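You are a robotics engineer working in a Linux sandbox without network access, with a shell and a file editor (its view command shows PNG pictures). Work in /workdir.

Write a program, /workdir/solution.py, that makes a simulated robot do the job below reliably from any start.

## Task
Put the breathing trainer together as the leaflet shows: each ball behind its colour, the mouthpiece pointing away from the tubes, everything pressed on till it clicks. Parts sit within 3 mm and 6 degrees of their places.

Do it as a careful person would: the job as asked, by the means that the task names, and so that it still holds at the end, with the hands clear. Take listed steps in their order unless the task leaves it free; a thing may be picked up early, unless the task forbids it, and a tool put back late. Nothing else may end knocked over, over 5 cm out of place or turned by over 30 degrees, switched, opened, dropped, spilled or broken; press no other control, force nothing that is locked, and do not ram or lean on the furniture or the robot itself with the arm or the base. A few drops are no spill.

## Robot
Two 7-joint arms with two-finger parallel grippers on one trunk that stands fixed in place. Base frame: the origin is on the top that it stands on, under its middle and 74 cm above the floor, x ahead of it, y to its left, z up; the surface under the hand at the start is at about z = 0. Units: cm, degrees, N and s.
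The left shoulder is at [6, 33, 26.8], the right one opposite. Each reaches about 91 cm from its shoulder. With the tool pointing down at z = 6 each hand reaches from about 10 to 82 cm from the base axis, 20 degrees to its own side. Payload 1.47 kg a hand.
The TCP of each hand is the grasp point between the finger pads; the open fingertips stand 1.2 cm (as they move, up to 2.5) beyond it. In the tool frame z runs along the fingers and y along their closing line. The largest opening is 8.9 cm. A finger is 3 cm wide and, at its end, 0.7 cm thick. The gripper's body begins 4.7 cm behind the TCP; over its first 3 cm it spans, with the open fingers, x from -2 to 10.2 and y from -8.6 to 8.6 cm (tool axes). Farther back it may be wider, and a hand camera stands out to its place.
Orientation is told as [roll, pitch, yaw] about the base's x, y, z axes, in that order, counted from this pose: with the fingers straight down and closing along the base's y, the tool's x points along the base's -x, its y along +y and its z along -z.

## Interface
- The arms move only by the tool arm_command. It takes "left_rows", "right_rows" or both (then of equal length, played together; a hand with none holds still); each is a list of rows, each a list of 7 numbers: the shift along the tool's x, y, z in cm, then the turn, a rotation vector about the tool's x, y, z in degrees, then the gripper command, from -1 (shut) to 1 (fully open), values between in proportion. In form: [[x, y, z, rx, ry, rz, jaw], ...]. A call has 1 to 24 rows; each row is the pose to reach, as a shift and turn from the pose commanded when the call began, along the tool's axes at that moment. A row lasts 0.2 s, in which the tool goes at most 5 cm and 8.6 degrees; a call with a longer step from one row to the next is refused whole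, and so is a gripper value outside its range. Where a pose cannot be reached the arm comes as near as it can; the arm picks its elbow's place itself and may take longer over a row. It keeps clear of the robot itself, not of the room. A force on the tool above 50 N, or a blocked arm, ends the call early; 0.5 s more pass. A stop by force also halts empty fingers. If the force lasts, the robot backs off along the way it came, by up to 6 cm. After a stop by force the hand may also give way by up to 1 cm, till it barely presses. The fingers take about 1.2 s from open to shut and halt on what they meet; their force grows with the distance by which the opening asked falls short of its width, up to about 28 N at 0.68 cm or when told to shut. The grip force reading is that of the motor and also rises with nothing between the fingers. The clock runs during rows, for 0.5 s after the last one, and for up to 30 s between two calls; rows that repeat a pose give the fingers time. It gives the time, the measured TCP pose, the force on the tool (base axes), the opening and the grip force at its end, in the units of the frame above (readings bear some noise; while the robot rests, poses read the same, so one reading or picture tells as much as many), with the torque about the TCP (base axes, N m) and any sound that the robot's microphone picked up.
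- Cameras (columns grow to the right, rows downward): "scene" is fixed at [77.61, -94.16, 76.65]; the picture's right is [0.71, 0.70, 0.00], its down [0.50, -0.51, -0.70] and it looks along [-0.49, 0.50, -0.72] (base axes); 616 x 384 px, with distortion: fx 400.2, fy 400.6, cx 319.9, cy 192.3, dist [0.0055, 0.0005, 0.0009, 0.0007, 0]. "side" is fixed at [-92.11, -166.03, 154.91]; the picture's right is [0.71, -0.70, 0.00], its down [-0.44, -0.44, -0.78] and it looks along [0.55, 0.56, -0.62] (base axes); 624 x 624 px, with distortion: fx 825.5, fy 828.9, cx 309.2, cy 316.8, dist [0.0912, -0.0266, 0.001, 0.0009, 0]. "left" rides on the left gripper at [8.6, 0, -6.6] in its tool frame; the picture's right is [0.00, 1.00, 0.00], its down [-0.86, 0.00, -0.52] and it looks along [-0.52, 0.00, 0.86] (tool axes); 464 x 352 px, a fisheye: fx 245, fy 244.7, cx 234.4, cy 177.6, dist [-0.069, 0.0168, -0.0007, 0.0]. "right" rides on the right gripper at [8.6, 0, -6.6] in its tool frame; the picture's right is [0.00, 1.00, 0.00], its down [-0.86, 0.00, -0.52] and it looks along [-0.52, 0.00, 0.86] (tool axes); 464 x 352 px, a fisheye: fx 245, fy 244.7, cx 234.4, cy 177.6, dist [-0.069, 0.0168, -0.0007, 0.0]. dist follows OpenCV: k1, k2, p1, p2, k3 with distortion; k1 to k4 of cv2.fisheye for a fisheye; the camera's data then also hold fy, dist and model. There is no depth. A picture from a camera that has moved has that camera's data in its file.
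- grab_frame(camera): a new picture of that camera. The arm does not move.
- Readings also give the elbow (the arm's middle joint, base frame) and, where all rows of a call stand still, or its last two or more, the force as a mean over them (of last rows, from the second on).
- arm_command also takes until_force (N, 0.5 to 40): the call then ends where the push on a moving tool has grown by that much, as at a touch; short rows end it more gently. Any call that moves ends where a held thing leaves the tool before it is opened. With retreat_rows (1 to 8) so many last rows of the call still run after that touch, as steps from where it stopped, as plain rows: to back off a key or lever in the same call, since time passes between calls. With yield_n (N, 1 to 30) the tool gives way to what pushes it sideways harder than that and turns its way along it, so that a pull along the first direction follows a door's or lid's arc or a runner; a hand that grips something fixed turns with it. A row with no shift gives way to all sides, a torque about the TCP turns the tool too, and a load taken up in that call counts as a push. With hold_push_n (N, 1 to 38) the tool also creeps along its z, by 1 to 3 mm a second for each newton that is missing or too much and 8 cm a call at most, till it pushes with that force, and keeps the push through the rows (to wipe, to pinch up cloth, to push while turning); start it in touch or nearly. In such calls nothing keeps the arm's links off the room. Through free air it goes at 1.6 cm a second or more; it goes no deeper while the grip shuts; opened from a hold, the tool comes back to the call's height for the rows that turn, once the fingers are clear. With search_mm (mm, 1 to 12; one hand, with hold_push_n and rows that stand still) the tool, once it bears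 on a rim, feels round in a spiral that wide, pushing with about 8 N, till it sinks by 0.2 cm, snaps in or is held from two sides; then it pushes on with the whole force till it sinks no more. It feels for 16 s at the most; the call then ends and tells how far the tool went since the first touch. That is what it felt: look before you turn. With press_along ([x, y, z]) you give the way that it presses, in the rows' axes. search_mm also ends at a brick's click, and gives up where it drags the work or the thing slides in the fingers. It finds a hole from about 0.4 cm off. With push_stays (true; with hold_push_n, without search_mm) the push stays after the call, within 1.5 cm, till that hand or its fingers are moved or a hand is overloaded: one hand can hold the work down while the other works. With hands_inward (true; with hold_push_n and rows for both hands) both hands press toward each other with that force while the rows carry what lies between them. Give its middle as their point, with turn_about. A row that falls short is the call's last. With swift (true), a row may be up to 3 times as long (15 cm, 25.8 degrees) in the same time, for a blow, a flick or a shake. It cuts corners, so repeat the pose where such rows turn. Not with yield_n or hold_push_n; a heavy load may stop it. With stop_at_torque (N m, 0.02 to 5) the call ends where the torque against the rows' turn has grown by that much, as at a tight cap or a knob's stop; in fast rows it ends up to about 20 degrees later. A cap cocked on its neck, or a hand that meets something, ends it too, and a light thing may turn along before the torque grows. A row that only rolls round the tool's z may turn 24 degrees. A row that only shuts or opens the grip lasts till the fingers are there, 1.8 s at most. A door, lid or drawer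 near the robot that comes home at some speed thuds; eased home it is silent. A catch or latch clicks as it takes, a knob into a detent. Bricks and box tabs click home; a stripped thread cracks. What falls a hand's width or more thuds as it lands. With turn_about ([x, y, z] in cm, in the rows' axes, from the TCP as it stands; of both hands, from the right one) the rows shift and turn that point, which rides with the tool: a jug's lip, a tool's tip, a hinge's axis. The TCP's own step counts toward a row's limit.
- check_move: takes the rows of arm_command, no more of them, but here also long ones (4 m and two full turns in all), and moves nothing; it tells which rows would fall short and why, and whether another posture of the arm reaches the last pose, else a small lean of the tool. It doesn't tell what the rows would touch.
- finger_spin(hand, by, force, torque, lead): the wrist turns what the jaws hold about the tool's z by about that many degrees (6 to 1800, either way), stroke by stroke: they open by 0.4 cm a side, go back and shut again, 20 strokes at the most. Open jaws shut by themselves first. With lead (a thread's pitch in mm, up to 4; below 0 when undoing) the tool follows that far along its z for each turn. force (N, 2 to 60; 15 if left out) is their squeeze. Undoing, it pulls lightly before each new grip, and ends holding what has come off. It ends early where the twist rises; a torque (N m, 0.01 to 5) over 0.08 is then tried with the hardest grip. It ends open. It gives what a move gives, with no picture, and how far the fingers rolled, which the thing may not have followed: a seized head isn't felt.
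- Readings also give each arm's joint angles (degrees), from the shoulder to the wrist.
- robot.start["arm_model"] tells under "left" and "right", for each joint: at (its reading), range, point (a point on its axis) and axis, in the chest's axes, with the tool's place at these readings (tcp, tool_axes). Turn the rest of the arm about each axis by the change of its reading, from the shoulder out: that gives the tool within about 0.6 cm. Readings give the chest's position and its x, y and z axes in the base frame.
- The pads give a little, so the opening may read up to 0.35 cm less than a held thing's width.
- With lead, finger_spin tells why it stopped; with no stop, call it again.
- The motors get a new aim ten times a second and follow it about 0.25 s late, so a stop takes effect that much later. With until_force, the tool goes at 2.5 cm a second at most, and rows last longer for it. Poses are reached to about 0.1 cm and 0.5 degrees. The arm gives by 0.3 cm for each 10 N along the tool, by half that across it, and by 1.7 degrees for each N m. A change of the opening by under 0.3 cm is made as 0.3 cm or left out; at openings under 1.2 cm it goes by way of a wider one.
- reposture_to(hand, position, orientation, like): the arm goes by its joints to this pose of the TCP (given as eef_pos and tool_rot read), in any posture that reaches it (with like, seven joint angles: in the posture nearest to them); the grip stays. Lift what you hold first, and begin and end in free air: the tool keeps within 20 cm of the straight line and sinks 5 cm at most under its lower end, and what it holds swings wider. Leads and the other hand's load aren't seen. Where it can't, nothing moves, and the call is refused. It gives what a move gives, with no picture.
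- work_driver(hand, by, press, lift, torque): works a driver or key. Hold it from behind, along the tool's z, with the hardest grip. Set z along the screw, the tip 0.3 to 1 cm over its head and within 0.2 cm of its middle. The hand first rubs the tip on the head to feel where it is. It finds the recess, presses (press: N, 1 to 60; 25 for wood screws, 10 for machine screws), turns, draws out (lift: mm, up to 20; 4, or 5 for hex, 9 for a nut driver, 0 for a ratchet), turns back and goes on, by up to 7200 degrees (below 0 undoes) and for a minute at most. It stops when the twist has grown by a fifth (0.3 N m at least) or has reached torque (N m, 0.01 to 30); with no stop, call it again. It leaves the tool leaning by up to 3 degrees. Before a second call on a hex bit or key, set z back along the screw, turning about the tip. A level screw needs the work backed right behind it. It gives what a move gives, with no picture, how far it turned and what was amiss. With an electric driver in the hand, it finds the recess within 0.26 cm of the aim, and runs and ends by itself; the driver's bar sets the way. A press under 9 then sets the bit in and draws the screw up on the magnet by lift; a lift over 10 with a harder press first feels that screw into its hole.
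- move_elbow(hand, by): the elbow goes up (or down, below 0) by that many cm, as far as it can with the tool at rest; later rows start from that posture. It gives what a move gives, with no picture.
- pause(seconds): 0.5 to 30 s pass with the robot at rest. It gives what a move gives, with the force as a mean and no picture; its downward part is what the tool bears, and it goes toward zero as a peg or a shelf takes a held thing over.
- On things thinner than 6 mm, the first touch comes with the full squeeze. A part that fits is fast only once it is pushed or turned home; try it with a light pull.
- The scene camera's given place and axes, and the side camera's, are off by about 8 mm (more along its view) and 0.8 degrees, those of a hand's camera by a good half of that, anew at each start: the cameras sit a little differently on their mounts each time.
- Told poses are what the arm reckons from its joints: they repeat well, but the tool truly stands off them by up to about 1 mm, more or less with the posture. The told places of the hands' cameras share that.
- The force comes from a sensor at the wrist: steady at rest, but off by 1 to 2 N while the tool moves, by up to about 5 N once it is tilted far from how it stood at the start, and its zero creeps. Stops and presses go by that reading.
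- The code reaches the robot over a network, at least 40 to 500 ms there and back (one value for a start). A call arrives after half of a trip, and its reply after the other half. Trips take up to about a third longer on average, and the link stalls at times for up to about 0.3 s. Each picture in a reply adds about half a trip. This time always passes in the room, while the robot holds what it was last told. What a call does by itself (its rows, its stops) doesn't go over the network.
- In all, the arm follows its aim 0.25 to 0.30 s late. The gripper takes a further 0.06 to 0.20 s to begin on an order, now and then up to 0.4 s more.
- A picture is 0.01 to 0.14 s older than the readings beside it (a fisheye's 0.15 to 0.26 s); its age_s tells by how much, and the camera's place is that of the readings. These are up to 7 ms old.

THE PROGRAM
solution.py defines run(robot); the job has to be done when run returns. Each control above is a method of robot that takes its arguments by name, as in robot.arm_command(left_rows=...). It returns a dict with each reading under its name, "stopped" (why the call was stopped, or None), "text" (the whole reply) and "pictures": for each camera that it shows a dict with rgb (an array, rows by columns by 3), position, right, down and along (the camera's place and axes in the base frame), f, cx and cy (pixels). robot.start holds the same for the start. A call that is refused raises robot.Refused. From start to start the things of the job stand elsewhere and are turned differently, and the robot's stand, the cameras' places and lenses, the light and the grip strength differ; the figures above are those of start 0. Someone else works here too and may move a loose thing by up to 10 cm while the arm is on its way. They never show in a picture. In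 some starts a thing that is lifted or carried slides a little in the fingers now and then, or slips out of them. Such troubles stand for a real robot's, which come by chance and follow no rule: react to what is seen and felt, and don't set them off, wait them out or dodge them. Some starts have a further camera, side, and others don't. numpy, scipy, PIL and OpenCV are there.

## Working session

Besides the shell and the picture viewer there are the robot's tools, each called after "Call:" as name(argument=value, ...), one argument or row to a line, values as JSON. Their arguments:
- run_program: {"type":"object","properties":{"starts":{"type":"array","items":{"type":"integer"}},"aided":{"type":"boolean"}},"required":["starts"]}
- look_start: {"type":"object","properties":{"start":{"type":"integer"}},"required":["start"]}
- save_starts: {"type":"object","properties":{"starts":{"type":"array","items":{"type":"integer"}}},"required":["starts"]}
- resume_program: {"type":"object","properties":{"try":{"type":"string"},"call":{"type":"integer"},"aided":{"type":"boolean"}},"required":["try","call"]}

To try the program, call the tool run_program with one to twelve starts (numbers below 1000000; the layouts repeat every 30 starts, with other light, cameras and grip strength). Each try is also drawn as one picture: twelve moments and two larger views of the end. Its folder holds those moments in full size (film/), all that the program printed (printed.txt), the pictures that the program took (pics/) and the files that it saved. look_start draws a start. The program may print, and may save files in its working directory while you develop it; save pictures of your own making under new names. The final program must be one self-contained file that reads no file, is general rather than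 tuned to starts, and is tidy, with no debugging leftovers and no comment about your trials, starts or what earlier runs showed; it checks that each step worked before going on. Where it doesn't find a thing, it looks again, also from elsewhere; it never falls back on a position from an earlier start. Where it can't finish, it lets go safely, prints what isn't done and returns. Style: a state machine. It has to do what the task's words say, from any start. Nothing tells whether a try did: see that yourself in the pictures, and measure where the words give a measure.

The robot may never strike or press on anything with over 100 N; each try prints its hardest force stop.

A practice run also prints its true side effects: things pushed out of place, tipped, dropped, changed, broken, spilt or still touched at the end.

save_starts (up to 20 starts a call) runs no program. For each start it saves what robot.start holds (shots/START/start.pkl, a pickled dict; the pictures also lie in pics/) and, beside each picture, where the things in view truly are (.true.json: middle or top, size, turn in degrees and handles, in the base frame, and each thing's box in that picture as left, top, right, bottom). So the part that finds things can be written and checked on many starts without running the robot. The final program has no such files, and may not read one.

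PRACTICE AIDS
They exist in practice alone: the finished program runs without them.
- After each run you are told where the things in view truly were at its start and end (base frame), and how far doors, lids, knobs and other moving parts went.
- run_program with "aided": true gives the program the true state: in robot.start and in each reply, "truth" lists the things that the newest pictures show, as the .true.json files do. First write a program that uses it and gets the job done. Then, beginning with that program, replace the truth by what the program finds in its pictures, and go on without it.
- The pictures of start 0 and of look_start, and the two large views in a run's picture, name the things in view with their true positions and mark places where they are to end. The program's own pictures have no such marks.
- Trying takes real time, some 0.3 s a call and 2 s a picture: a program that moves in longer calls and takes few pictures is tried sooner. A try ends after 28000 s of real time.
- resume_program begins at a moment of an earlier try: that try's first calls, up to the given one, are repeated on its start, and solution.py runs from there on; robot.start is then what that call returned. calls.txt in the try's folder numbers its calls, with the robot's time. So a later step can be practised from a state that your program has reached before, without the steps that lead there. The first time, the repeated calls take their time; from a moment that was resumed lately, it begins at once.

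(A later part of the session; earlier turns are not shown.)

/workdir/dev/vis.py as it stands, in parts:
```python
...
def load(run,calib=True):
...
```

```bash
cd /workdir; cat src/c_arm.py; cat src/e_parts.py; cat dev/hook_log.py
```

```text
# ---------------------------------------------------------------- driving the arm

READING_TO_TOOL = np.diag([-1.0, 1.0, -1.0])
# The left arm folds up and turns round to the back, where it leaves the right one the most room.
LEFT_ARM_WAY = (
    {"position": [26.0, 58.0, 42.0], "orientation": [0.0, 0.0, -120.0]},
    {"position": [1.7, 57.0, 46.0], "orientation": [0.0, 0.0, -80.0], "like": [-100, -45, 0, 120, 0, 105, 0]},
    {"position": [-33.0, 47.0, 46.0], "orientation": [0.0, 0.0, -20.0], "like": [-160, -8, 0, 85, 0, 105, 0]})
START_HEIGHT = 38.0
MOST_ROWS = 24
TOUCH = 6.0
GIVE = 0.05


class NoWay(Trouble):
    """The arm cannot get to a posture."""


def tool_pose(reading, hand):
    turn = Rotation.from_euler("xyz", reading[hand + "_tool_rot"], degrees=True).as_matrix()
    return pose(reading[hand + "_eef_pos"], turn @ READING_TO_TOOL)


def straight_rows(step, jaw, pace):
    count = int(max(norm(step[:3]) / pace, norm(step[3:]) / 6)) + 1
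    return [[*map(float, step * (row + 1) / count), jaw] for row in range(count)]


class Arm:
    """The right arm and its latest readings. While it holds a part, every call checks the hold."""

    def __init__(self, robot):
        self.robot = robot
        self.jaw = 1.0
        self.held_width = None
        self.clicked = False
        self.popped = False
        self._note(robot.start)

    def _note(self, reply):
        self.tool = tool_pose(reply, "right")
        self.joints = np.array(reply["right_joint angles"], float)
        self.gap = reply["right_finger_gap"]
        self.force = np.array(reply["right_ft_force"], float)
        self.torque = np.array(reply["right_torque"], float) * 100
        self.clicked |= bool(re.search(r"heard:.*(snap|click)", reply.get("text", "")))
        self.popped |= bool(re.search(r"heard:.*pop", reply.get("text", "")))
        if self.held_width and self.gap < self.held_width - 0.7:
            self.held_width = None
            raise Trouble("the part slipped out of the fingers")
        return not reply.get("stopped")

    def _command(self, rows, **options):
        return self._note(self.robot.arm_command(right_rows=rows, **options))

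    def rise_and_park_left(self):
        for hand in ("left", "right"):
            tool = tool_pose(self.robot.start, hand)
            rise = step_between(tool, shifted(tool, UP * max(START_HEIGHT - tool[2, 3], 0)))
            self._note(self.robot.arm_command(**{hand + "_rows": straight_rows(rise, 1.0, 2.5)}))
        for station in LEFT_ARM_WAY:
            self._note(self.robot.reposture_to(hand="left", **station))

    def glide(self, goal, touch=None, pace=2.0):
        """Goes straight to a pose; False if a touch or a block ended the move."""
        options = {"until_force": touch} if touch else {}
        for _ in range(4):
            rows = straight_rows(step_between(self.tool, goal), self.jaw, pace)
            if not self._command(rows[:MOST_ROWS], **options):
                return False
            if len(rows) <= MOST_ROWS:
                break
        return True

    def reach(self, goal, touch=None, within=0.25, tip=(0, 0, 0)):
        """Goes straight to a pose and makes sure that a point of the tool, its tip, is there."""
        target = apply(goal, tip)
        for _ in range(4):
            if not self.glide(goal, touch):
                raise Trouble("the hand met something on its way")
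            miss, twist = target - apply(self.tool, tip), norm(step_between(self.tool, goal)[3:])
            if twist < 0.9:
                if norm(miss) < within:
                    return
                goal = shifted(self.tool, miss)
        if norm(miss) > within + 0.25 or twist > 2.5:
            raise Trouble("the arm fell short of a pose")

    def land(self, goal):
        """Comes down gently on a pose; a light touch just short of it will do."""
        if self.glide(goal, TOUCH):
            self.reach(goal, TOUCH, within=0.15)
        elif apart(self.tool, goal) < 0.35:
            self.ease_off()
        else:
            raise Trouble("the hand met something on its way down")

    def sink(self, depth, force):
        """Goes slowly straight down till it pushes with a force; False if it met none within the depth."""
        step = step_between(self.tool, shifted(self.tool, -UP * (depth + force * GIVE)))
        pace = max(0.08, norm(step) / (MOST_ROWS - 1))
        return not self._command(straight_rows(step, self.jaw, pace), until_force=force)

    def bear_down(self, depth, tip):
        """Leans lightly on what lies below. Tells where it bears, as a level step from a point of the tool."""
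        floor, free_force, free_torque = self.tool[2, 3] - depth, self.force, self.torque
        self.sink(depth, 2.5)
        for _ in range(8):
            push = self.force[2] - free_force[2]
            if push > TOUCH or self.clicked or self.tool[2, 3] < floor:
                break
            self.glide(shifted(self.tool, -UP * (TOUCH + 2 - push) * GIVE * 0.8))
        force = self.force - free_force
        torque = self.torque - free_torque - np.cross(self.tool[:3, :3] @ tip, force)
        return np.array([-torque[1], torque[0]]) / max(force[2], TOUCH)

    def ease_off(self):
        """Rises till the hand no longer presses."""
        for _ in range(3):
            if self.force[2] > 3:
                self.glide(shifted(self.tool, UP * (self.force[2] - 1) * GIVE * 0.7))

    def swing(self, joints):
        """Goes by the joints to a posture; False if the robot finds no way."""
        tool = link_poses(joints)[7]
        angles = Rotation.from_matrix(tool[:3, :3] @ READING_TO_TOOL).as_euler("xyz", degrees=True)
        try:
            reply = self.robot.reposture_to(hand="right", position=tool[:3, 3].tolist(),
                                            orientation=angles.tolist(), like=joints.tolist())
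        except self.robot.Refused:
            return False
        if not self._note(reply):
            raise Trouble("the arm was stopped in mid-swing")
        return True

    def open_to(self, gap):
        self.held_width = None
        self.jaw = float(min(gap / WIDEST_GAP, 1) * 2 - 1)
        self._command([[0, 0, 0, 0, 0, 0, self.jaw]] * 2)

    def close_on(self, width):
        self.jaw = -1.0
        self._command([[0, 0, 0, 0, 0, 0, self.jaw]] * 3)
        if not width - 0.5 < self.gap < width + 0.3:
            raise Trouble(f"the fingers closed to {self.gap:.1f} cm, not {width:.1f}")
        self.held_width = self.gap

    def wait(self, seconds):
        self._note(self.robot.pause(seconds=seconds))

    def picture(self):
        self.wait(0.5)
        return self.robot.grab_frame(camera="right")["pictures"]["right"]


# ---------------------------------------------------------------- the parts

# A way to lie: the pose on the table, the turn after which it looks the same, the heights of the surfaces
# to look on, and what shows of the part then, if that is not its shape.
Rest = namedtuple("Rest", "pose period floors shape", defaults=((0.0,), None))
# A way to be held. closing is None for any diameter; sink is how far the fingertips pass the point;
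# rolls tells that the part's turn about its own axis matters, and that the pads do not fix it.
Grip = namedtuple("Grip", "point closing width sink rolls", defaults=(False,))
# rests: upright first, then ever harder to get up from; grips: the one that seats the part first;
# least_score: what a fit must reach to be believed; form: "round", "ball" or None;
# entry: how deep the part goes into its seat; force: what it takes to make it click;
# hint: whether a part that bears on its seat's rim must go toward that point (1) or away from it (-1);
# held_shape: what shows of it between the fingers, if that is not its shape.
Kind = namedtuple("Kind", "name shape solids rests least_score grips form entry force hint held_shape",
                  defaults=((), None, 0.0, 0.0, 0, None))

COLOURS = ("red", "yellow", "green")
SOCKETS = ((-4.9, 2.4), (-1.1, 2.4), (2.7, 2.4))
DOTS = ((-4.9, -0.2), (-1.11, -0.2), (2.28, -0.2))
DOT_TOP = 1.67
PORT = (4.8, -3.0)
POST = (5.7, 2.4)
PEG_PLACES = tuple(product((-6.0, 0.0, 6.0), (-4.0, 4.0)))
PLATE_TOP = 1.46
TRAY_TOP = 0.65
FLOORS = np.array([0.0, TRAY_TOP, PLATE_TOP])
ALONG_X, ALONG_Y, ALONG_Z = np.eye(3)


def drum(*levels):
    """The rings of a round body, from (radius, height) pairs."""
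    return [circle(radius, z) for radius, z in levels]


def dome(radius, z, height, angles):
    return [(radius * np.cos(angle), z + height * np.sin(angle)) for angle in np.radians(angles)]


def oval(half_width, half_height, distance):
    """A ring of the mouthpiece's spout."""
    return apply(pose((0, 0, 2.03), rot_vector((82, 0, 0))), circle(1, distance) * (half_width, half_height, 1))


def fallen(kind, *turns, period=360):
    """A kind with more rests: turned over by some rotation vectors, and touching the table."""
    cloud = np.vstack([piece.ends[0] for piece in kind.shape if isinstance(piece, Body)])
    frames = [pose(turn=rot_vector(turn)) @ pose(-kind.shape[0].centre) for turn in turns]
    return kind._replace(rests=kind.rests + [
        Rest(shifted(frame, -UP * apply(frame, cloud)[:, 2].min()), period) for frame in frames])


BASE = Kind(
    "base",
    [Body([corners((-7.54, 7.54), (-5.34, 5.34), (0.45, PLATE_TOP))], "blue"),
     Body([corners((-0.75, 0.75), (-1.25, 1.25), (PLATE_TOP, 13.03)) + (*POST, 0)], "blue"),
     Body([circle(0.5, z, *POST) for z in (13.0, 13.7)], "blue"),
     Ring("spot", "dark", circle(0.91, 2.7, *PORT)),
     *(Ring("spot", "paint", circle(0.42, DOT_TOP, *dot)) for dot in DOTS)],
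    [box(15.2, 10.8, 0, 1.5), box(11.2, 3.6, 0, 2.1, *SOCKETS[1]), cylinder(1.35, 0, 2.7, *PORT),
     box(1.6, 2.7, 0, 13.7, *POST)],
    [Rest(level(), 180)], 0.55, [Grip((*POST, 10.5), ALONG_Y, 2.6, 1.5)])
TRAY = Kind(
    "tray", [Body([corners((-9, 9), (-7, 7), (0, TRAY_TOP))], "white")], [box(18, 14, 0, 0.6)],
    [Rest(level(), 180)], 0.45)
TUBE = fallen(Kind(
    "tube",
    [Body(drum((1.35, 0), (1.35, 11.5)), "tint", clear=True), Ring("line", "ink", circle(1.42, 10.42)),
     Ring("arc", "ink", circle(1.42, 1.08))],
    [cylinder(1.4, 0, 11.5)],
    [Rest(level(), 0, (TRAY_TOP, 0.0), [Ring("line", "ink", circle(1.42, 10.42))])], 0.42,
    [Grip((0, 0, 10.5), None, 2.8, 2.2), *(Grip((0, 0, z), None, 2.8, 0.5) for z in (9.5, 5.75, 2.0))],
    "round", 0.65, 17, -1,
    [Ring("line", "shade", circle(1.42, 10.42)), Ring("arc", "shade", circle(1.42, 1.08))]),
    (0, 90, 0), period=180)
BALLS = {colour: Kind(
    colour + " ball", [Body(drum(*dome(1.02, 0, 1.02, np.arange(-82.5, 90, 15))), colour)],
    [cylinder(1.05, -1.05, 1.05)], [Rest(level(z=1.05), 0, (TRAY_TOP, 0.0))], 0.6,
    [Grip((0, 0, 0), None, 2.1, 0.6)], "ball") for colour in COLOURS}
COVER = fallen(Kind(
    "cover",
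    [Body([corners((-7.07, 7.07), (-1.96, 1.96), (0, 1.8))], "blue"),
     *(Ring("spot", "dark", circle(1.55, 0, x)[::-1]) for x, _ in SOCKETS),
     Ring("spot", "white", circle(0.82, 1.8, POST[0]))],
    [box(14.2, 4, 0, 1.8)], [Rest(level(), 180)], 0.6,
    [Grip((0, 0, 0.9), ALONG_Y, 4.0, 0.6), *(Grip((x, 0, 0.9), ALONG_Y, 4.0, 0.3) for x in (-5.2, 5.2)),
     *(Grip((x, 0, 0.9), ALONG_Z, 1.8, 1.0) for x in (-5.2, 5.2))], None, 0.65, 21),
    *np.outer((90, -90, 180), ALONG_Y), *np.outer((90, -90), ALONG_X), period=180)
FILTER = fallen(Kind(
    "filter",
    [Body(drum((1.86, 1.45), (1.86, 2.72)), "white"), Body(drum((0.87, 0), (0.87, 1.5)), "white"),
     Body(drum((0.74, 2.7), (0.74, 3.85))), Ring("bottom", "band", circle(1.86, 1.8)),
     Ring("top", "band", circle(1.86, 2.2)), Ring("spot", "dark", circle(0.52, 3.85))],
    [cylinder(1.9, 1.3, 2.6), cylinder(0.86, 0, 3.85)], [Rest(level(), 0)], 0.5,
    [Grip((0, 0, 1.92), None, 3.8, 1.0)], "round", 1.1, 17, -1),
    *np.outer((55, 126, 180, 90), ALONG_Y))
MOUTHPIECE = fallen(Kind(
    "mouthpiece",
    [Body(drum((1.22, 0), *dome(1.22, 2.4, 0.69, (0, 20, 40, 60, 80))), "orange"),
     Body([oval(1.07, 0.54, 0.3), oval(0.95, 0.44, 3.15)], "orange"),
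     Body([oval(1.1, 0.59, 3.15), oval(1.1, 0.59, 3.35)], "orange"), Ring("spot", "shade", oval(0.83, 0.33, 3.35))],
    [cylinder(1.25, 0, 3.1), box(2.2, 3.4, 1.5, 3.05, 0, -1.7)], [Rest(level(), 360)], 0.5,
    [Grip((0, 0, 1.5), ALONG_X, 2.5, 1.0, True), Grip((0, -1.05, 2.2), ALONG_Y, 4.6, 0.6),
     Grip((0, 0, 1.5), ALONG_Z, 3.1, 0.6), Grip((0, 0, 1.5), None, 2.5, 0.8)], None, 1.0, 12, 1),
    (41, 0, 0), *np.outer((94, -94, 148, -148, 180), ALONG_Y))


class Step:
    """A step of the leaflet: a part's seat in the base's frame, and the pose at which it is let go."""

    def __init__(self, name, kind, seat, drop=0.0):
        self.name, self.kind, self.seat, self.release = name, kind, seat, shifted(seat, UP * drop)


def leaflet_steps(colours):
    """The steps in their order, given the colours of the dots in front of the sockets."""
    return [
        *(Step(f"tube behind the {colour} dot", TUBE, level(*socket, 1.65)) for colour, socket in zip(colours, SOCKETS)),
        *(Step(f"{colour} ball", BALLS[colour], level(*socket, 2.7), 11.5) for colour, socket in zip(colours, SOCKETS)),
        Step("cover", COVER, level(0, POST[1], 12.5)),
        Step("filter", FILTER, level(*PORT, 1.55)),
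        Step("mouthpiece", MOUTHPIECE, level(*PORT, 4.4))]


import pickle, time, traceback, sys
class Recorder:
    def __init__(s, robot):
        s.r=robot; s.start=robot.start; s.Refused=robot.Refused; s.f=open('calls.pkl','wb'); s.n=0; s.last=robot.start; s.truth=robot.start.get('truth') or []
        pickle.dump(robot.start,s.f)
    def __getattr__(s,name):
        def call(**kw):
            s.n+=1
            try: r=getattr(s.r,name)(**kw)
            except s.Refused as e:
                pickle.dump((name,kw,str(e)),s.f); s.f.flush(); raise
            pickle.dump((name,kw,{k:v for k,v in r.items() if k!='pictures' or name=='grab_frame'}),s.f); s.f.flush()
            s.last=r
            if 'pop' in ''.join(re.findall('heard:.*',r.get('text',''))): L('   !! POP | call',s.n)
            if name=='grab_frame': s.truth=r.get('truth') or []
            return r
        return call
LOG=open('log.txt','w')
def L(*a): print(*a,file=LOG,flush=True)
TN={'base':'trainer base','tray':'peg drainer','tube':'clear tube','cover':'trainer cover','filter':'air filter'}
TC={'base':(0,0,6.85),'tray':(0,0,1),'tube':(0,0,5.75),'cover':(0,0,.9),'filter':(0,0,1.92),'mouthpiece':(0,-1.05,1.55)}
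def f2(v): return '['+' '.join('%.2f'%x for x in v)+']'
def terr(kind,F,axes=np.eye(3)):
    c=apply(F,TC.get(kind.name,(0,0,0))); T=[t for t in REC.truth if t['name']==TN.get(kind.name,kind.name)]
    if not T: return 'at '+f2(c)
    t=min(T,key=lambda t:norm(c-t['centre']))
    return 'err '+f2((c-t['centre'])@axes)+(' dyaw %.1f'%wrap(bearing(F[:3,0])-t['yaw']) if not kind.form and t['tilt']<20 else '')+(' tilt %.1f/%d'%(between(F[:3,2],UP),t['tilt']) if kind.form!='ball' and kind.name!='base' else '')
def wrapf(owner,name,after):
    f=getattr(owner,name) if not isinstance(owner,dict) else owner[name]
    def g(*a,**k):
        r=f(*a,**k); after(r,*a,**k); return r
    if isinstance(owner,dict): owner[name]=g
    else: setattr(owner,name,g)
LASTFIT=[]
wrapf(globals(),'fit_shape',lambda r,*a,**k:LASTFIT.append(r))
def scores(n): 
    s=' '.join('%.2f/%d'%(f.score,f.seen) for f in LASTFIT[-n:]); LASTFIT.clear(); return s
wrapf(Scene,'track',lambda r,s,t,v:L('   track',t.kind.name,r,scores(3),terr(t.kind,t.pose)))
wrapf(Scene,'spot',lambda r,s,k,v,a:L('   spot',k.name,len(v),'views',f2(sorted([f.score for f in LASTFIT],reverse=True)[:5]),scores(1)and'',[terr(k,t.pose) for t in r[:4]]))
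def seatlog(r,s,st,v):
    seat=s.of_kind(BASE)[0].pose@st.seat
    if st.kind.form=='ball':
        P=apply(seat,np.vstack([circle(0.3,0.3),circle(0.6,0.3)]))
        return L('   inseat',st.name,r,f2([np.median(read(w.channel('paint'),w.pixels(P))) for w in v]),terr(st.kind,seat))
    F=LASTFIT[-1].pose; L('   inseat',st.name,r,scores(1),f2(step_between(seat,F)),terr(st.kind,F))
wrapf(Scene,'shows_in_seat',seatlog)
wrapf(Scene,'study',lambda r,s,t,v:L('   study',t.kind.name,r,len(v),'views',f2(sorted([f.score for f in LASTFIT],reverse=True)[:5]),scores(1)and'',terr(t.kind,t.pose)))
wrapf(Scene,'map_table',lambda r,s,v:L('   leaflet',[f2(apply(o.frame,(-6,0,-15.5))) for o in s.stands],[t['centre'] for t in REC.truth if t['name']=='leaflet']))
def dmove(h,a,b):
    return f2(np.r_[apply(b,h.grip.point)-apply(a,h.grip.point),np.degrees(Rotation.from_matrix(b[:3,:3]@a[:3,:3].T).as_rotvec())])
_init=Hold.__init__; _upd=Hold.update
def hinit(h,route,frame,v,bl):
    _init(h,route,frame,v,bl); L('   hold0',scores(1),'%.2f'%h.first_match,'bias',dmove(h,h.pose,h.bias@h.pose),terr(h.kind,v.tool@h.pose,v.tool[:3,:3]))
def hupd(h,v,bl,d):
    LASTFIT.clear(); old=h.pose; m=h._match(v,bl); _upd(h,v,bl,d); n=len(LASTFIT)
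    if not n: return L('   hold same',m and '%.2f'%m,terr(h.kind,v.tool@h.pose,v.tool[:3,:3]),'n',REC.n)
    f=LASTFIT[0]; LASTFIT.clear(); n=(n,round(float(m),2))
    L('   hold',n,'%.2f/%d'%(f.score,f.seen),'saw',dmove(h,old,inv(h.bias)@inv(v.tool)@f.pose),'' if old is h.pose else 'SLID '+dmove(h,old,h.pose),'gap',JOB.arm.gap,terr(h.kind,v.tool@h.pose,v.tool[:3,:3]),'n',REC.n)
Hold.__init__=hinit; Hold.update=hupd
wrapf(globals(),'plan_next',lambda r,*a:L('   plan',r and (r.thing.kind.name,r.to_seat,'lean %d>%d cost %.1f'%(between(r.route.pick.tool[:3,2],-UP),between(r.route.place.tool[:3,2],-UP),r.route.cost),f2(r.route.pick.part[:3,3]),f2(r.route.place.part[:3,3]))))
def short(a): return f2(apply(a.tool,JOB.hold.pose[:3,3])-apply(JOB.aim(),JOB.hold.pose[:3,3])) if JOB.hold else f2(a.tool[:3,3])
wrapf(Arm,'sink',lambda r,a,*b:b[1]>2.6 and L('   sink',r,f2(b),'short',short(a),'F',REC.last['right_ft_force'],re.findall('heard:.*',REC.last['text']),'n',REC.n))
wrapf(Arm,'bear_down',lambda r,a,*b:L('   bear 0 short',short(a),'cop',f2(r),'F',REC.last['right_ft_force'],'snap'*a.clicked,'n',REC.n))
wrapf(Job,'follow',lambda r,j,t,v:sys._getframe(2).f_code.co_name=='square_up' and L('   off_seat',f2(step_between(j.base.pose@j.place,j.arm.tool@j.hold.pose))))
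wrapf(Arm,'close_on',lambda r,a,w:L('   closed',a.gap,REC.last['right_finger_force'],REC.last['right_ft_force']))
wrapf(Job,'study_base',lambda r,j:L('   lens',f2(step_between(np.eye(4),j.lens.offset)),f2(j.lens.cast),terr(BASE,j.base.pose),[s.name for s in j.steps[3:6]]))
def logged(name):
    f=getattr(Job,name)
    def g(s):
        L(name.upper(),'call',REC.n,'t',REC.last.get('t'),'cpu %.0f'%time.process_time()); LASTFIT.clear()
        try: return f(s)
        except Exception as e:
            L('   !!',type(e).__name__,e,'| call',REC.n,'tool',f2(s.arm.tool[:3,3]),'gap',s.arm.gap,REC.last.get('stopped'),REC.last.get('right_ft_force'))
            if not isinstance(e,(Trouble,REC.Refused)): L(traceback.format_exc())
            raise
    setattr(Job,name,g)
for st in State:
    if st is not State.DONE: logged(st.name.lower())
def run(robot):
    global REC,JOB
    REC=Recorder(robot); JOB=Job(REC); JOB.run()
```

```bash
cd /workdir; cut -c1-220 runs/037_start31/log.txt | sed -n 1,140p
```

```text
PREPARE call 0 t 0.0 cpu 0
SURVEY call 5 t 11.4 cpu 0
   leaflet ['[48.75 -48.75 0.00]', '[51.00 21.75 0.00]'] []
   spot base 6 views [0.86 0.28 0.16 0.14 0.13]  ['err [0.76 -0.48 -0.05] dyaw 0.6']
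CHOOSE call 23 t None cpu 3
STUDY_BASE call 23 t None cpu 3
   !! Trouble the base is not where it was | call 36 tool [20.36 -47.71 29.50] gap 8.88 None None
RECOVER call 36 t None cpu 4
CHOOSE call 36 t None cpu 4
FIND call 36 t None cpu 4
   spot base 2 views [0.54 0.27 0.21 0.14 0.12]  []
   spot base 2 views [0.46 0.30 0.19 0.17 0.13]  []
   spot base 6 views [0.91 0.22 0.17 0.14 0.14]  ['err [0.77 -0.66 -0.05] dyaw 0.1']
CHOOSE call 66 t None cpu 7
STUDY_BASE call 66 t None cpu 7
   spot tray 6 views [0.96 0.86 0.86 0.82 0.80]  ['err [0.23 0.05 -0.00] dyaw -179.8 tilt 0.0/0', 'err [-3.18 41.48 0.00] dyaw -150.7 tilt 0.0/0']
   spot cover 6 views [0.89 0.82 0.52 0.51 0.51]  ['err [0.13 0.02 0.00] dyaw 0.0 tilt 0.0/0']
   spot filter 6 views [0.72 0.62 0.58 0.53 0.29]  ['err [0.12 -0.13 0.02] tilt 0.0/0']
   spot mouthpiece 6 views [0.80 0.72 0.49 0.47 0.46]  ['err [0.27 -0.07 -0.05] dyaw 0.2 tilt 0.0/0']
   spot red ball 6 views [0.97 0.97 0.97 0.87 0.57]  ['err [0.11 -0.02 0.00]']
   spot yellow ball 6 views [0.95 0.95 0.93 0.88 0.32]  ['err [0.16 -0.00 0.00]']
   spot green ball 6 views [1.00 0.98 0.98 0.98 0.53]  ['err [0.20 0.05 0.00]']
   lens [-0.41 0.34 -1.03 -0.24 0.12 0.08] [1.02 1.02 0.95] err [0.12 -0.03 -0.05] dyaw 0.5 ['red ball', 'yellow ball', 'green ball']
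CHOOSE call 79 t None cpu 21
FIND call 79 t None cpu 21
   spot tube 2 views [1.00 1.00 1.00 1.00 1.00]  ['err [0.13 0.05 -0.00] tilt 0.0/0', 'err [0.09 0.18 -0.00] tilt 0.0/0', 'err [0.13 0.05 -0.00] tilt 0.0/0']
CHOOSE call 85 t None cpu 22
   plan ('tube', True, 'lean 22>22 cost 1.8', '[33.93 -34.45 0.65]', '[7.62 -45.72 1.65]')
PICK call 85 t None cpu 27
   track tube True 0.72/36 err [0.04 0.08 -0.00] tilt 0.0/0
   track tube True 0.90/51 0.83/87 0.83/87 err [0.04 0.05 0.00] tilt 0.0/0
   closed 2.72 28.1 [0.2, 0.2, 0.9]
   hold0 0.92/52 0.89 bias [-0.05 -0.01 -0.03 0.12 -0.12 -0.05] err [0.18 0.03 -0.11] tilt 0.1/0
   DROP tube 6 [33.84 -34.45 6.40]
   !! Trouble the part slipped out of the fingers | call 102 tool [33.97 -34.34 17.52] gap 0.0 None [0.1, 0.0, 0.4]
RECOVER call 102 t 171.9 cpu 28
CHOOSE call 103 t 172.8 cpu 28
CHECK call 103 t 172.8 cpu 28
   track base True 1.00/209 1.00/209 err [0.15 -0.02 -0.05] dyaw 0.6
   inseat tube behind the red dot False 0.02/83 [-0.03 0.01 -0.06 0.24 -0.61 0.00] err [-24.92 -10.04 4.24] tilt 0.7/109
   track base True 0.92/215 0.86/217 err [0.10 -0.02 -0.05] dyaw 0.5
   inseat tube behind the red dot False 0.01/83 [-0.00 0.00 -0.00 -0.06 -0.09 -0.00] err [-24.90 -10.10 4.30] tilt 0.1/109
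CHOOSE call 109 t None cpu 28
   plan ('tube', True, 'lean 22>22 cost 1.8', '[36.79 -29.12 0.65]', '[7.60 -45.71 1.65]')
PICK call 109 t None cpu 35
   track tube True 0.64/36 err [-0.01 0.05 -0.00] tilt 0.0/0
   track tube True 0.82/51 0.75/87 0.75/87 err [-0.00 0.04 0.00] tilt 0.0/0
   closed 2.8 28.0 [0.3, 0.2, 0.6]
   hold0 0.93/46 0.91 bias [-0.12 0.03 0.02 0.41 0.22 -0.17] err [0.14 0.06 -0.10] tilt 0.1/1
CARRY call 122 t 210.4 cpu 35
   hold same 0.85 err [0.18 0.05 -0.16] tilt 0.1/0 n 124
   !! Trouble the part slipped out of the fingers | call 125 tool [17.38 -48.32 27.55] gap 0.0 stopped (right hand): the held thing left the tool; the commanded pose is now the measured one [0.1, 0.4, 0.7]
RECOVER call 125 t 214.2 cpu 35
CHOOSE call 125 t 214.2 cpu 35
CHECK call 125 t 214.2 cpu 35
   track base True 0.98/209 0.99/209 err [0.13 -0.05 -0.05] dyaw 0.6
   inseat tube behind the red dot False 0.00/85 [0.01 -0.00 -0.00 0.04 0.38 -0.00] err [-10.46 10.52 6.00] tilt 0.4/90
   track base True 0.95/215 0.91/217 err [0.11 -0.02 -0.05] dyaw 0.5
   inseat tube behind the red dot False 0.02/82 [0.15 -0.08 -0.00 0.11 0.14 -0.00] err [-10.48 10.41 6.00] tilt 0.2/90
CHOOSE call 131 t None cpu 36
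   plan ('tube', True, 'lean 22>22 cost 1.7', '[39.73 -23.95 0.65]', '[7.61 -45.71 1.65]')
PICK call 131 t None cpu 44
   track tube True 0.61/36 err [0.10 0.08 -0.00] tilt 0.0/0
   track tube True 0.86/50 0.78/87 0.77/86 err [0.07 0.06 0.00] tilt 0.0/0
   closed 2.72 27.5 [0.2, -0.1, 0.8]
   hold0 1.00/58 1.00 bias [-0.11 0.01 0.00 0.00 0.13 -0.00] err [0.25 -0.06 -0.08] tilt 0.1/0
CARRY call 144 t 251.3 cpu 44
   hold same 0.88 err [0.17 -0.10 -0.16] tilt 0.1/0 n 146
ALIGN call 149 t 257.3 cpu 44
   hold same 0.98 err [0.05 -0.06 -0.04] tilt 0.3/0 n 151
   track base True 0.99/116 0.98/117 err [0.17 -0.05 -0.05] dyaw 0.9
   hold same 0.98 err [0.08 -0.08 -0.11] tilt 0.2/0 n 154
   track base True 0.98/175 0.97/291 0.99/292 err [0.16 -0.02 -0.05] dyaw 0.8
FEEL call 154 t None cpu 44
   bear 0 short [-0.05 -0.03 0.10] cop [-0.16 -0.84] F [-0.9, 1.3, 8.9]  n 160
PRESS_ON call 160 t 273.7 cpu 44
   sink True [0.25 13.10] short [-0.08 -0.06 0.03] F [-1.2, 2.3, 3.0] ['heard: snap'] n 161
CHOOSE call 163 t 279.0 cpu 44
FIND call 163 t 279.0 cpu 44
   spot tube 2 views [1.00 1.00 1.00 1.00 1.00]  []
   spot tube 2 views [1.00 1.00 1.00 1.00 1.00]  ['err [0.28 0.03 -0.29] tilt 74.0/109']
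CHOOSE call 175 t None cpu 47
VERIFY call 175 t None cpu 47
   spot tube 3 views [0.44 0.43 0.40 0.35 0.33]  ['err [-0.12 0.22 -1.10] tilt 83.9/109']
   study tube True 3 views [0.71 0.68 0.66 0.56 0.55]  err [0.10 0.05 -0.29] tilt 71.6/109
CHOOSE call 184 t None cpu 49
   plan ('tube', False, 'lean 40>31 cost 7.7', '[28.70 -39.36 1.00]', '[27.00 -45.00 0.00]')
PICK call 184 t None cpu 70
   track tube True 0.63/128 err [-0.09 -0.07 -0.29] tilt 71.6/109
   track tube True 0.47/133 0.70/269 0.47/261 err [-0.09 -0.08 -0.29] tilt 71.2/109
   closed 2.72 27.7 [0.5, -0.3, 0.3]
   hold0 0.24/49 0.14 bias [0.00 0.00 0.00 0.00 0.00 0.00] err [0.23 0.04 0.17] tilt 71.3/108
CARRY call 197 t 358.0 cpu 71
   hold same 0.08 err [0.28 0.03 0.15] tilt 71.3/108 n 199
SET_DOWN call 201 t 363.5 cpu 71
   hold (1, 0.02) 0.67/48 saw [-0.11 -0.00 -0.36 -0.00 -0.69 0.00] SLID [-0.11 -0.00 -0.36 -0.00 -0.69 0.00] gap 2.72 err [0.09 0.10 -0.05] tilt 0.9/179 n 203
   hold same 0.77 err [0.13 0.12 -0.09] tilt 0.2/179 n 206
CHOOSE call 210 t 380.1 cpu 71
   plan ('tube', True, 'lean 11>11 cost 1.1', '[27.00 -45.00 0.00]', '[9.74 -48.87 1.65]')
PICK call 210 t 380.1 cpu 78
   track tube True 0.76/34 at [27.18 -44.79 5.75]
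   track tube True 0.87/52 0.84/86 0.84/86 at [27.14 -44.76 5.75]
   closed 2.76 28.0 [0.0, -0.3, 0.8]
   hold0 0.90/63 0.91 bias [-0.06 -0.02 -0.08 -0.46 0.15 0.09] err [0.15 -0.17 0.00] tilt 0.1/179
CARRY call 223 t 409.9 cpu 79
   hold same 0.96 err [0.17 -0.14 -0.00] tilt 0.1/179 n 225
ALIGN call 226 t 413.0 cpu 79
   hold same 0.91 err [0.09 -0.11 -0.02] tilt 0.1/179 n 228
   track base True 1.00/160 1.00/160 err [0.19 -0.02 -0.05] dyaw 0.4
   hold same 0.96 err [0.20 -0.14 0.03] tilt 0.1/179 n 231
   track base True 0.98/147 0.99/307 0.99/307 err [0.17 -0.02 -0.05] dyaw 0.4
FEEL call 231 t None cpu 79
   bear 0 short [0.04 0.00 -0.04] cop [1.26 -0.41] F [-1.5, 2.1, 8.4]  n 236
PRESS_ON call 236 t 428.6 cpu 79
   sink True [0.15 13.60] short [0.13 -0.35 -0.04] F [-0.2, 0.1, 0.9] [] n 237
SQUARE_UP call 237 t 431.5 cpu 79
   hold same 0.62 err [0.24 -0.14 0.01] tilt 0.4/178 n 239
   track base True 0.94/145 0.93/145 err [0.15 0.03 -0.05] dyaw 0.1
   off_seat [-0.18 -0.35 -0.04 -0.30 0.10 -0.20]
PRESS_ON call 239 t None cpu 79
   sink True [0.15 24.50] short [0.16 -0.58 -0.04] F [0.1, -0.4, 1.2] [] n 240
SQUARE_UP call 240 t 436.5 cpu 79
   hold same 0.40 err [0.38 -0.14 0.06] tilt 0.6/176 n 242
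   track base True 0.81/139 0.81/139 err [0.13 -0.01 -0.05] dyaw 0.3
   off_seat [-0.19 -0.58 -0.01 -0.60 0.20 -0.39]
   !! Trouble the tube is not in its seat | call 242 tool [9.98 -49.28 12.37] gap 2.76 None None
RECOVER call 242 t None cpu 79
CHOOSE call 243 t 440.3 cpu 79
CARRY call 243 t 440.3 cpu 79
   hold (1, 0.38) 0.93/60 saw [0.06 0.00 -0.01 -0.01 -4.16 -0.03] SLID [0.06 0.00 -0.01 -0.01 -4.16 -0.03] gap 2.76 err [0.07 -0.04 0.06] tilt 3.8/176 n 245
ALIGN call 246 t 443.3 cpu 79
   hold same 0.93 err [-0.01 -0.12 0.01] tilt 0.1/179 n 248
   track base True 1.00/163 1.00/163 err [0.18 -0.08 -0.05] dyaw 0.9
   hold same 0.93 err [0.02 -0.05 0.07] tilt 0.5/180 n 251
   track base True 1.00/206 0.99/370 1.00/371 err [0.16 -0.04 -0.05] dyaw 1.0
FEEL call 251 t None cpu 80
   bear 0 short [0.06 -0.03 0.57] cop [-0.37 -0.79] F [-0.9, 2.4, 7.9]  n 254
   hold same 0.91 err [0.06 -0.14 0.10] tilt 0.0/179 n 257
   bear 0 short [-0.05 0.02 0.44] cop [1.79 -0.17] F [-2.9, 0.6, 6.5]  n 262
   hold same 0.93 err [0.08 -0.10 0.09] tilt 0.1/179 n 265
```

```bash
cd /workdir; cut -c1-200 runs/037_start31/log.txt | sed -n 141,215p; ls runs/037_start31 runs/037_start31/film; cat > /tmp/h.py <<'E'
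import pickle,re,sys
f=open(sys.argv[1],'rb'); pickle.load(f); n=0
while True:
    try: name,kw,r=pickle.load(f)
    except EOFError: break
    n+=1
    if isinstance(r,dict):
        h=re.findall('heard:.*',r.get('text',''))
        if h: print(n,name,h,r.get('right_eef_pos'),r.get('right_ft_force'))
E
python3 /tmp/h.py runs/037_start31/calls.pkl
```

```text
   bear 0 short [-0.10 0.05 -0.11] cop [-0.13 -1.96] F [0.0, 2.2, 7.7]  n 269
PRESS_ON call 269 t 475.3 cpu 80
   sink True [0.15 14.30] short [-0.07 -0.34 -0.10] F [-0.4, 0.3, 1.1] [] n 270
SQUARE_UP call 270 t 478.0 cpu 80
   hold same 0.54 err [0.15 -0.11 0.08] tilt 0.5/177 n 272
   track base True 0.98/220 0.99/220 err [0.12 0.05 -0.05] dyaw 0.8
   off_seat [-0.07 -0.42 -0.10 -0.33 -0.20 0.09]
PRESS_ON call 272 t None cpu 80
   sink True [0.15 24.60] short [0.05 -1.02 -0.13] F [-0.2, 0.8, 0.5] [] n 273
SQUARE_UP call 273 t 483.9 cpu 80
   hold (1, 0.02) 0.86/64 saw [0.39 0.00 -0.28 -0.01 -3.94 -0.03] SLID [0.39 0.00 -0.28 -0.01 -3.94 -0.03] gap 2.76 err [0.45 -0.08 -0.06] tilt 2.7/174 n 275
   track base True 0.96/219 0.98/218 err [0.12 0.06 -0.05] dyaw 0.9
   off_seat [-0.02 -0.73 0.12 2.80 -0.19 -0.00]
   !! Trouble the tube is not in its seat | call 275 tool [9.70 -49.37 12.24] gap 2.76 None None
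RECOVER call 275 t None cpu 80
CHOOSE call 276 t 487.8 cpu 80
CARRY call 276 t 487.8 cpu 80
   hold (1, 0.84) 0.88/62 saw [-0.11 -0.00 0.09 -0.01 -3.26 -0.03] SLID [-0.11 -0.00 0.09 -0.01 -3.26 -0.03] gap 2.76 err [0.06 -0.07 -0.06] tilt 5.8/174 n 278
ALIGN call 279 t 493.0 cpu 80
   hold same 0.84 err [0.07 0.11 -0.00] tilt 0.1/180 n 281
   track base True 1.00/136 1.00/136 err [0.19 0.07 -0.05] dyaw 0.5
   hold same 0.84 err [0.16 0.11 0.00] tilt 0.2/180 n 284
   track base True 0.98/95 1.00/231 1.00/231 err [0.15 0.08 -0.05] dyaw 0.5
FEEL call 284 t None cpu 80
   bear 0 short [0.05 -0.01 -0.05] cop [-1.85 -1.31] F [0.3, 1.7, 8.1]  n 289
PRESS_ON call 289 t 509.0 cpu 80
   sink False [0.15 13.90] short [0.06 -0.14 -0.03] F [0.5, 3.4, 16.3] [] n 290
SQUARE_UP call 290 t 511.8 cpu 80
   hold same 0.80 err [0.12 0.09 0.02] tilt 0.4/180 n 294
   track base True 1.00/91 0.99/91 err [0.09 0.02 -0.05] dyaw 0.2
   off_seat [-0.01 0.10 -0.07 0.16 0.41 0.37]
PRESS_ON call 294 t None cpu 81
   sink False [0.15 21.70] short [-0.01 -0.10 -0.07] F [-0.7, 3.1, 16.6] [] n 295
SQUARE_UP call 295 t 518.5 cpu 81
   hold same 0.82 err [0.09 0.09 0.02] tilt 0.3/180 n 300
   track base True 1.00/90 0.99/90 err [0.08 -0.01 -0.05] dyaw 0.2
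   off_seat [-0.00 0.05 -0.06 -0.14 0.31 0.38]
PRESS_ON call 300 t None cpu 81
   sink False [0.15 29.60] short [-0.02 -0.16 -0.06] F [-0.7, 3.7, 18.1] [] n 301
SQUARE_UP call 301 t 526.7 cpu 81
   hold same 0.78 err [0.09 0.11 0.03] tilt 0.4/180 n 305
   track base True 0.99/92 0.98/92 err [0.10 0.01 -0.05] dyaw 0.2
   off_seat [-0.01 0.13 -0.08 0.16 0.31 0.36]
PRESS_ON call 305 t None cpu 81
CHECK call 307 t 533.0 cpu 81
   track base True 1.00/210 0.99/209 err [0.09 -0.05 -0.05] dyaw 0.4
   inseat tube behind the yellow dot True 0.80/96 [0.24 0.01 -0.06 -0.29 -1.39 -0.00] err [0.18 -0.07 -0.06] tilt 1.4/180
PUSH_HOME call 311 t None cpu 81
   track base True 1.00/176 1.00/176 err [0.09 -0.09 -0.05] dyaw 0.3
   sink True [1.65 30.00] short [9.85 -49.14 15.57] F [0.2, -0.4, 1.7] [] n 317
   !! Trouble the tube did not click home | call 318 tool [9.86 -49.11 18.38] gap 0.0 None [-0.1, -0.3, 0.3]
RECOVER call 318 t 558.6 cpu 81
CHOOSE call 318 t 558.6 cpu 81
CHECK call 318 t 558.6 cpu 81
   track base True 0.99/210 0.99/208 err [0.10 -0.05 -0.05] dyaw 0.4
   inseat tube behind the yellow dot True 0.78/84 [0.22 -0.00 -0.02 -0.12 -1.13 -0.00] err [0.16 -0.09 -0.02] tilt 1.1/180
PUSH_HOME call 321 t None cpu 82
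   track base True 0.99/149 0.99/150 err [0.13 -0.05 -0.05] dyaw 0.2
   sink True [1.65 30.00] short [9.84 -49.11 15.57] F [-0.2, -0.2, 2.0] [] n 327
   !! Trouble the tube did not click home | call 328 tool [9.86 -49.11 18.41] gap 0.0 None [-0.3, 0.1, 0.2]
RECOVER call 328 t 581.8 cpu 82
CHOOSE call 328 t 581.8 cpu 82
CHECK call 328 t 581.8 cpu 82
   track base True 1.00/210 0.99/209 err [0.10 -0.03 -0.05] dyaw 0.3
   inseat tube behind the yellow dot True 0.78/85 [0.23 0.01 -0.02 -0.03 -1.31 0.00] err [0.17 -0.07 -0.02] tilt 1.3/180
PUSH_HOME call 331 t None cpu 82
   track base True 0.80/149 0.80/149 err [0.17 -0.07 -0.05] dyaw 0.2
   sink True [1.65 30.00] short [9.99 -49.16 15.55] F [0.1, -0.2, 0.7] [] n 337
   !! Trouble the tube did not click home | call 338 tool [9.97 -49.15 18.36] gap 0.0 None [-0.2, -0.1, -0.1]
RECOVER call 338 t 606.1 cpu 83
CHOOSE call 338 t 606.1 cpu 83
CHECK call 338 t 606.1 cpu 83
   track base True 1.00/210 0.99/210 err [0.09 -0.09 -0.05] dyaw 0.5
   inseat tube behind the yellow dot True 0.81/85 [0.25 -0.02 -0.01 -0.29 -1.34 0.00] err [0.15 -0.14 -0.01] tilt 1.4/180
PUSH_HOME call 341 t None cpu 83
runs/037_start31:
calls.pkl
calls.txt
film
film.png
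log.txt
pics
printed.txt
solution.py

runs/037_start31/film:
00_0s.png
01_27s.png
02_61s.png
03_86s.png
04_134s.png
05_176s.png
06_258s.png
07_338s.png
08_467s.png
09_582s.png
10_766s.png
11_817s.png
125 reposture_to ['heard: thud'] [17.38, -48.32, 27.55] [0.1, 0.4, 0.7]
161 arm_command ['heard: snap'] [7.54, -45.89, 12.42] [-1.2, 2.3, 3.0]
```

```bash
cd /workdir; for d in runs/03[4567]_*; do echo "== $d"; awk '/hold/ && /tilt [0-9.]+\/1[678][0-9]/ {flag=1} /^CHOOSE/ {flag=0} flag && /(snap|bear)/ {print}' $d/log.txt | cut -c1-150 | head -8; done; cat runs/037_start31/printed.txt | tail -30 | cut -c1-250
```

```text
== runs/034_start125
== runs/034_start185
== runs/035_start32
   bear 0 short [0.01 0.05 0.08] cop [0.99 0.35] F [-1.7, -1.7, 5.7]  n 249
   sink True [0.23 16.30] short [0.05 0.04 0.06] F [-1.7, -2.3, 2.6] ['heard: snap'] n 250
== runs/035_start37
== runs/035_start46
   bear 0 short [0.01 -0.04 0.62] cop [-2.45 0.30] F [-0.7, 2.7, 8.0]  n 282
   bear 0 short [0.16 -0.06 0.04] cop [-0.55 0.29] F [0.5, 0.9, 7.2]  n 290
   sink True [0.19 14.80] short [0.17 -0.07 -0.07] F [-0.3, 1.1, 1.9] ['heard: snap'] n 291
== runs/035_start49
   bear 0 short [-0.01 0.03 0.48] cop [1.60 0.58] F [-1.7, 2.1, 6.0]  n 257
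   bear 0 short [-0.08 -0.22 0.64] cop [-0.39 -0.09] F [0.0, 1.5, 6.5]  n 263
   bear 0 short [-0.09 -0.05 0.06] cop [-0.09 -1.50] F [0.0, 2.0, 6.9]  n 273
   sink True [0.21 15.10] short [-0.09 -0.08 -0.06] F [-0.2, 1.5, 1.6] ['heard: snap'] n 274
== runs/036_start31
   bear 0 short [-0.08 -0.03 0.54] cop [1.95 -2.55] F [-3.3, 2.8, 7.9]  n 197
   bear 0 short [-0.05 0.07 0.02] cop [1.56 -0.05] F [-2.2, 0.3, 7.5]  n 205
   sink True [0.17 14.50] short [-0.01 -0.08 -0.08] F [-1.5, -0.8, 1.1] ['heard: snap'] n 206
== runs/036_start34
== runs/036_start46
   bear 0 short [0.09 -0.04 0.83] cop [-0.72 0.56] F [-1.0, -0.6, 6.9]  n 198
   bear 0 short [0.17 -0.23 0.84] cop [-0.78 -0.81] F [-1.7, 1.0, 7.3]  n 204
   bear 0 short [0.25 -0.06 0.80] cop [-1.26 2.20] F [-1.0, 0.1, 6.9]  n 210
   bear 0 short [0.37 -0.14 0.78] cop [-0.57 -1.02] F [-1.5, 1.2, 7.4]  n 217
   bear 0 short [0.40 -0.03 0.78] cop [-2.02 0.53] F [-0.9, 0.3, 6.5]  n 224
   bear 0 short [0.03 -0.06 0.65] cop [-1.27 -1.40] F [-0.8, 1.2, 6.6]  n 242
   bear 0 short [0.09 0.08 0.61] cop [0.26 0.17] F [-1.9, 0.5, 6.8]  n 248
   bear 0 short [-0.10 0.11 0.61] cop [-1.70 0.44] F [-1.6, 0.5, 7.3]  n 255
== runs/036_start56
== runs/036_start57
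== runs/036_start68
== runs/037_start101
   bear 0 short [-0.04 -0.00 0.53] cop [1.08 -0.21] F [-2.4, 2.4, 6.0]  n 217
   bear 0 short [-0.08 -0.01 0.06] cop [1.08 0.36] F [-1.3, 0.4, 6.0]  n 223
   sink True [0.21 16.00] short [0.02 -0.02 -0.03] F [-0.2, 0.9, 0.5] ['heard: snap'] n 224
== runs/037_start31
   bear 0 short [0.04 0.00 -0.04] cop [1.26 -0.41] F [-1.5, 2.1, 8.4]  n 236
   bear 0 short [0.06 -0.03 0.57] cop [-0.37 -0.79] F [-0.9, 2.4, 7.9]  n 254
   bear 0 short [-0.05 0.02 0.44] cop [1.79 -0.17] F [-2.9, 0.6, 6.5]  n 262
   bear 0 short [-0.10 0.05 -0.11] cop [-0.13 -1.96] F [0.0, 2.2, 7.7]  n 269
   bear 0 short [0.05 -0.01 -0.05] cop [-1.85 -1.31] F [0.3, 1.7, 8.1]  n 289
== runs/037_start62
== runs/037_start68
== runs/037_start69
   bear 0 short [0.00 0.06 0.49] cop [1.05 0.78] F [-2.8, -0.2, 5.4]  n 226
   bear 0 short [-0.07 -0.14 0.60] cop [1.14 -1.75] F [-2.2, -0.2, 6.5]  n 233
   bear 0 short [-0.05 0.07 0.02] cop [0.68 -0.03] F [-1.9, -0.4, 6.2]  n 241
   sink True [0.17 15.80] short [-0.06 0.09 -0.08] F [-1.1, 1.2, 0.7] ['heard: snap'] n 242
study_base: the base is not where it was
pick: the part slipped out of the fingers
carry: the part slipped out of the fingers
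square_up: the tube is not in its seat
square_up: the tube is not in its seat
push_home: the tube did not click home
push_home: the tube did not click home
push_home: the tube did not click home
push_home: the tube did not click home
push_home: the tube did not click home
push_home: the tube did not click home
push_home: the tube did not click home
push_home: the tube did not click home
push_home: the tube did not click home
push_home: the tube did not click home
push_home: the tube did not click home
push_home: the tube did not click home
Not done: tube behind the yellow dot, tube behind the green dot, red ball, yellow ball, green ball, cover, filter, mouthpiece
```

```bash
cd /workdir; ls runs/037_start31/pics | wc -l; ls runs/037_start31/pics | sed -n 1,400p | grep -v json | tr '\n' ' ' | cut -c1-1500; sed -n 225,242p runs/037_start31/calls.txt | cut -c1-200
```

```text
210
000_left.png 000_right.png 000_scene.png 000_side.png 010_right.png 013_right.png 017_right.png 021_right.png 024_right.png 028_right.png 033_right.png 037_right.png 041_right.png 044_right.png 048_right.png 052_right.png 056_right.png 060_right.png 064_right.png 067_right.png 071_right.png 075_right.png 078_right.png 082_right.png 087_right.png 091_right.png 094_right.png 098_right.png 102_right.png 105_right.png 110_right.png 114_right.png 119_right.png 130_right.png 133_right.png 138_right.png 142_right.png 147_right.png 151_right.png 155_right.png 158_right.png 163_right.png 166_right.png 172_right.png 175_right.png 181_right.png 184_right.png 197_right.png 201_right.png 204_right.png 207_right.png 211_right.png 214_right.png 217_right.png 222_right.png 225_right.png 230_right.png 234_right.png 238_right.png 241_right.png 250_right.png 254_right.png 259_right.png 262_right.png 265_right.png 269_right.png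 277_right.png 280_right.png 283_right.png 287_right.png 290_right.png 296_right.png 305_right.png 312_right.png 315_right.png 318_right.png 322_right.png 325_right.png 335_right.png 342_right.png 347_right.png 353_right.png 357_right.png 364_right.png 368_right.png 375_right.png 379_right.png 385_right.png 390_right.png 396_right.png 400_right.png 407_right.png 411_right.png 417_right.png 422_right.png 428_right.png 432_right.png 439_right.png 443_right.png 449_right.png 453_right.png 460_right.png 464_right.png 470_right.png 474_right.png 
225 413.0 s reposture_to
226 414.2 s pause
227 414.3 s grab_frame
228 420.2 s arm_command
229 421.4 s pause
230 421.5 s grab_frame
231 422.8 s arm_command
232 425.9 s arm_command
233 426.8 s arm_command
234 427.7 s arm_command
235 428.6 s arm_command
236 431.5 s arm_command
237 432.6 s pause
238 432.8 s grab_frame
239 436.5 s arm_command
240 437.6 s pause
241 437.8 s grab_frame
242 440.3 s arm_command
```

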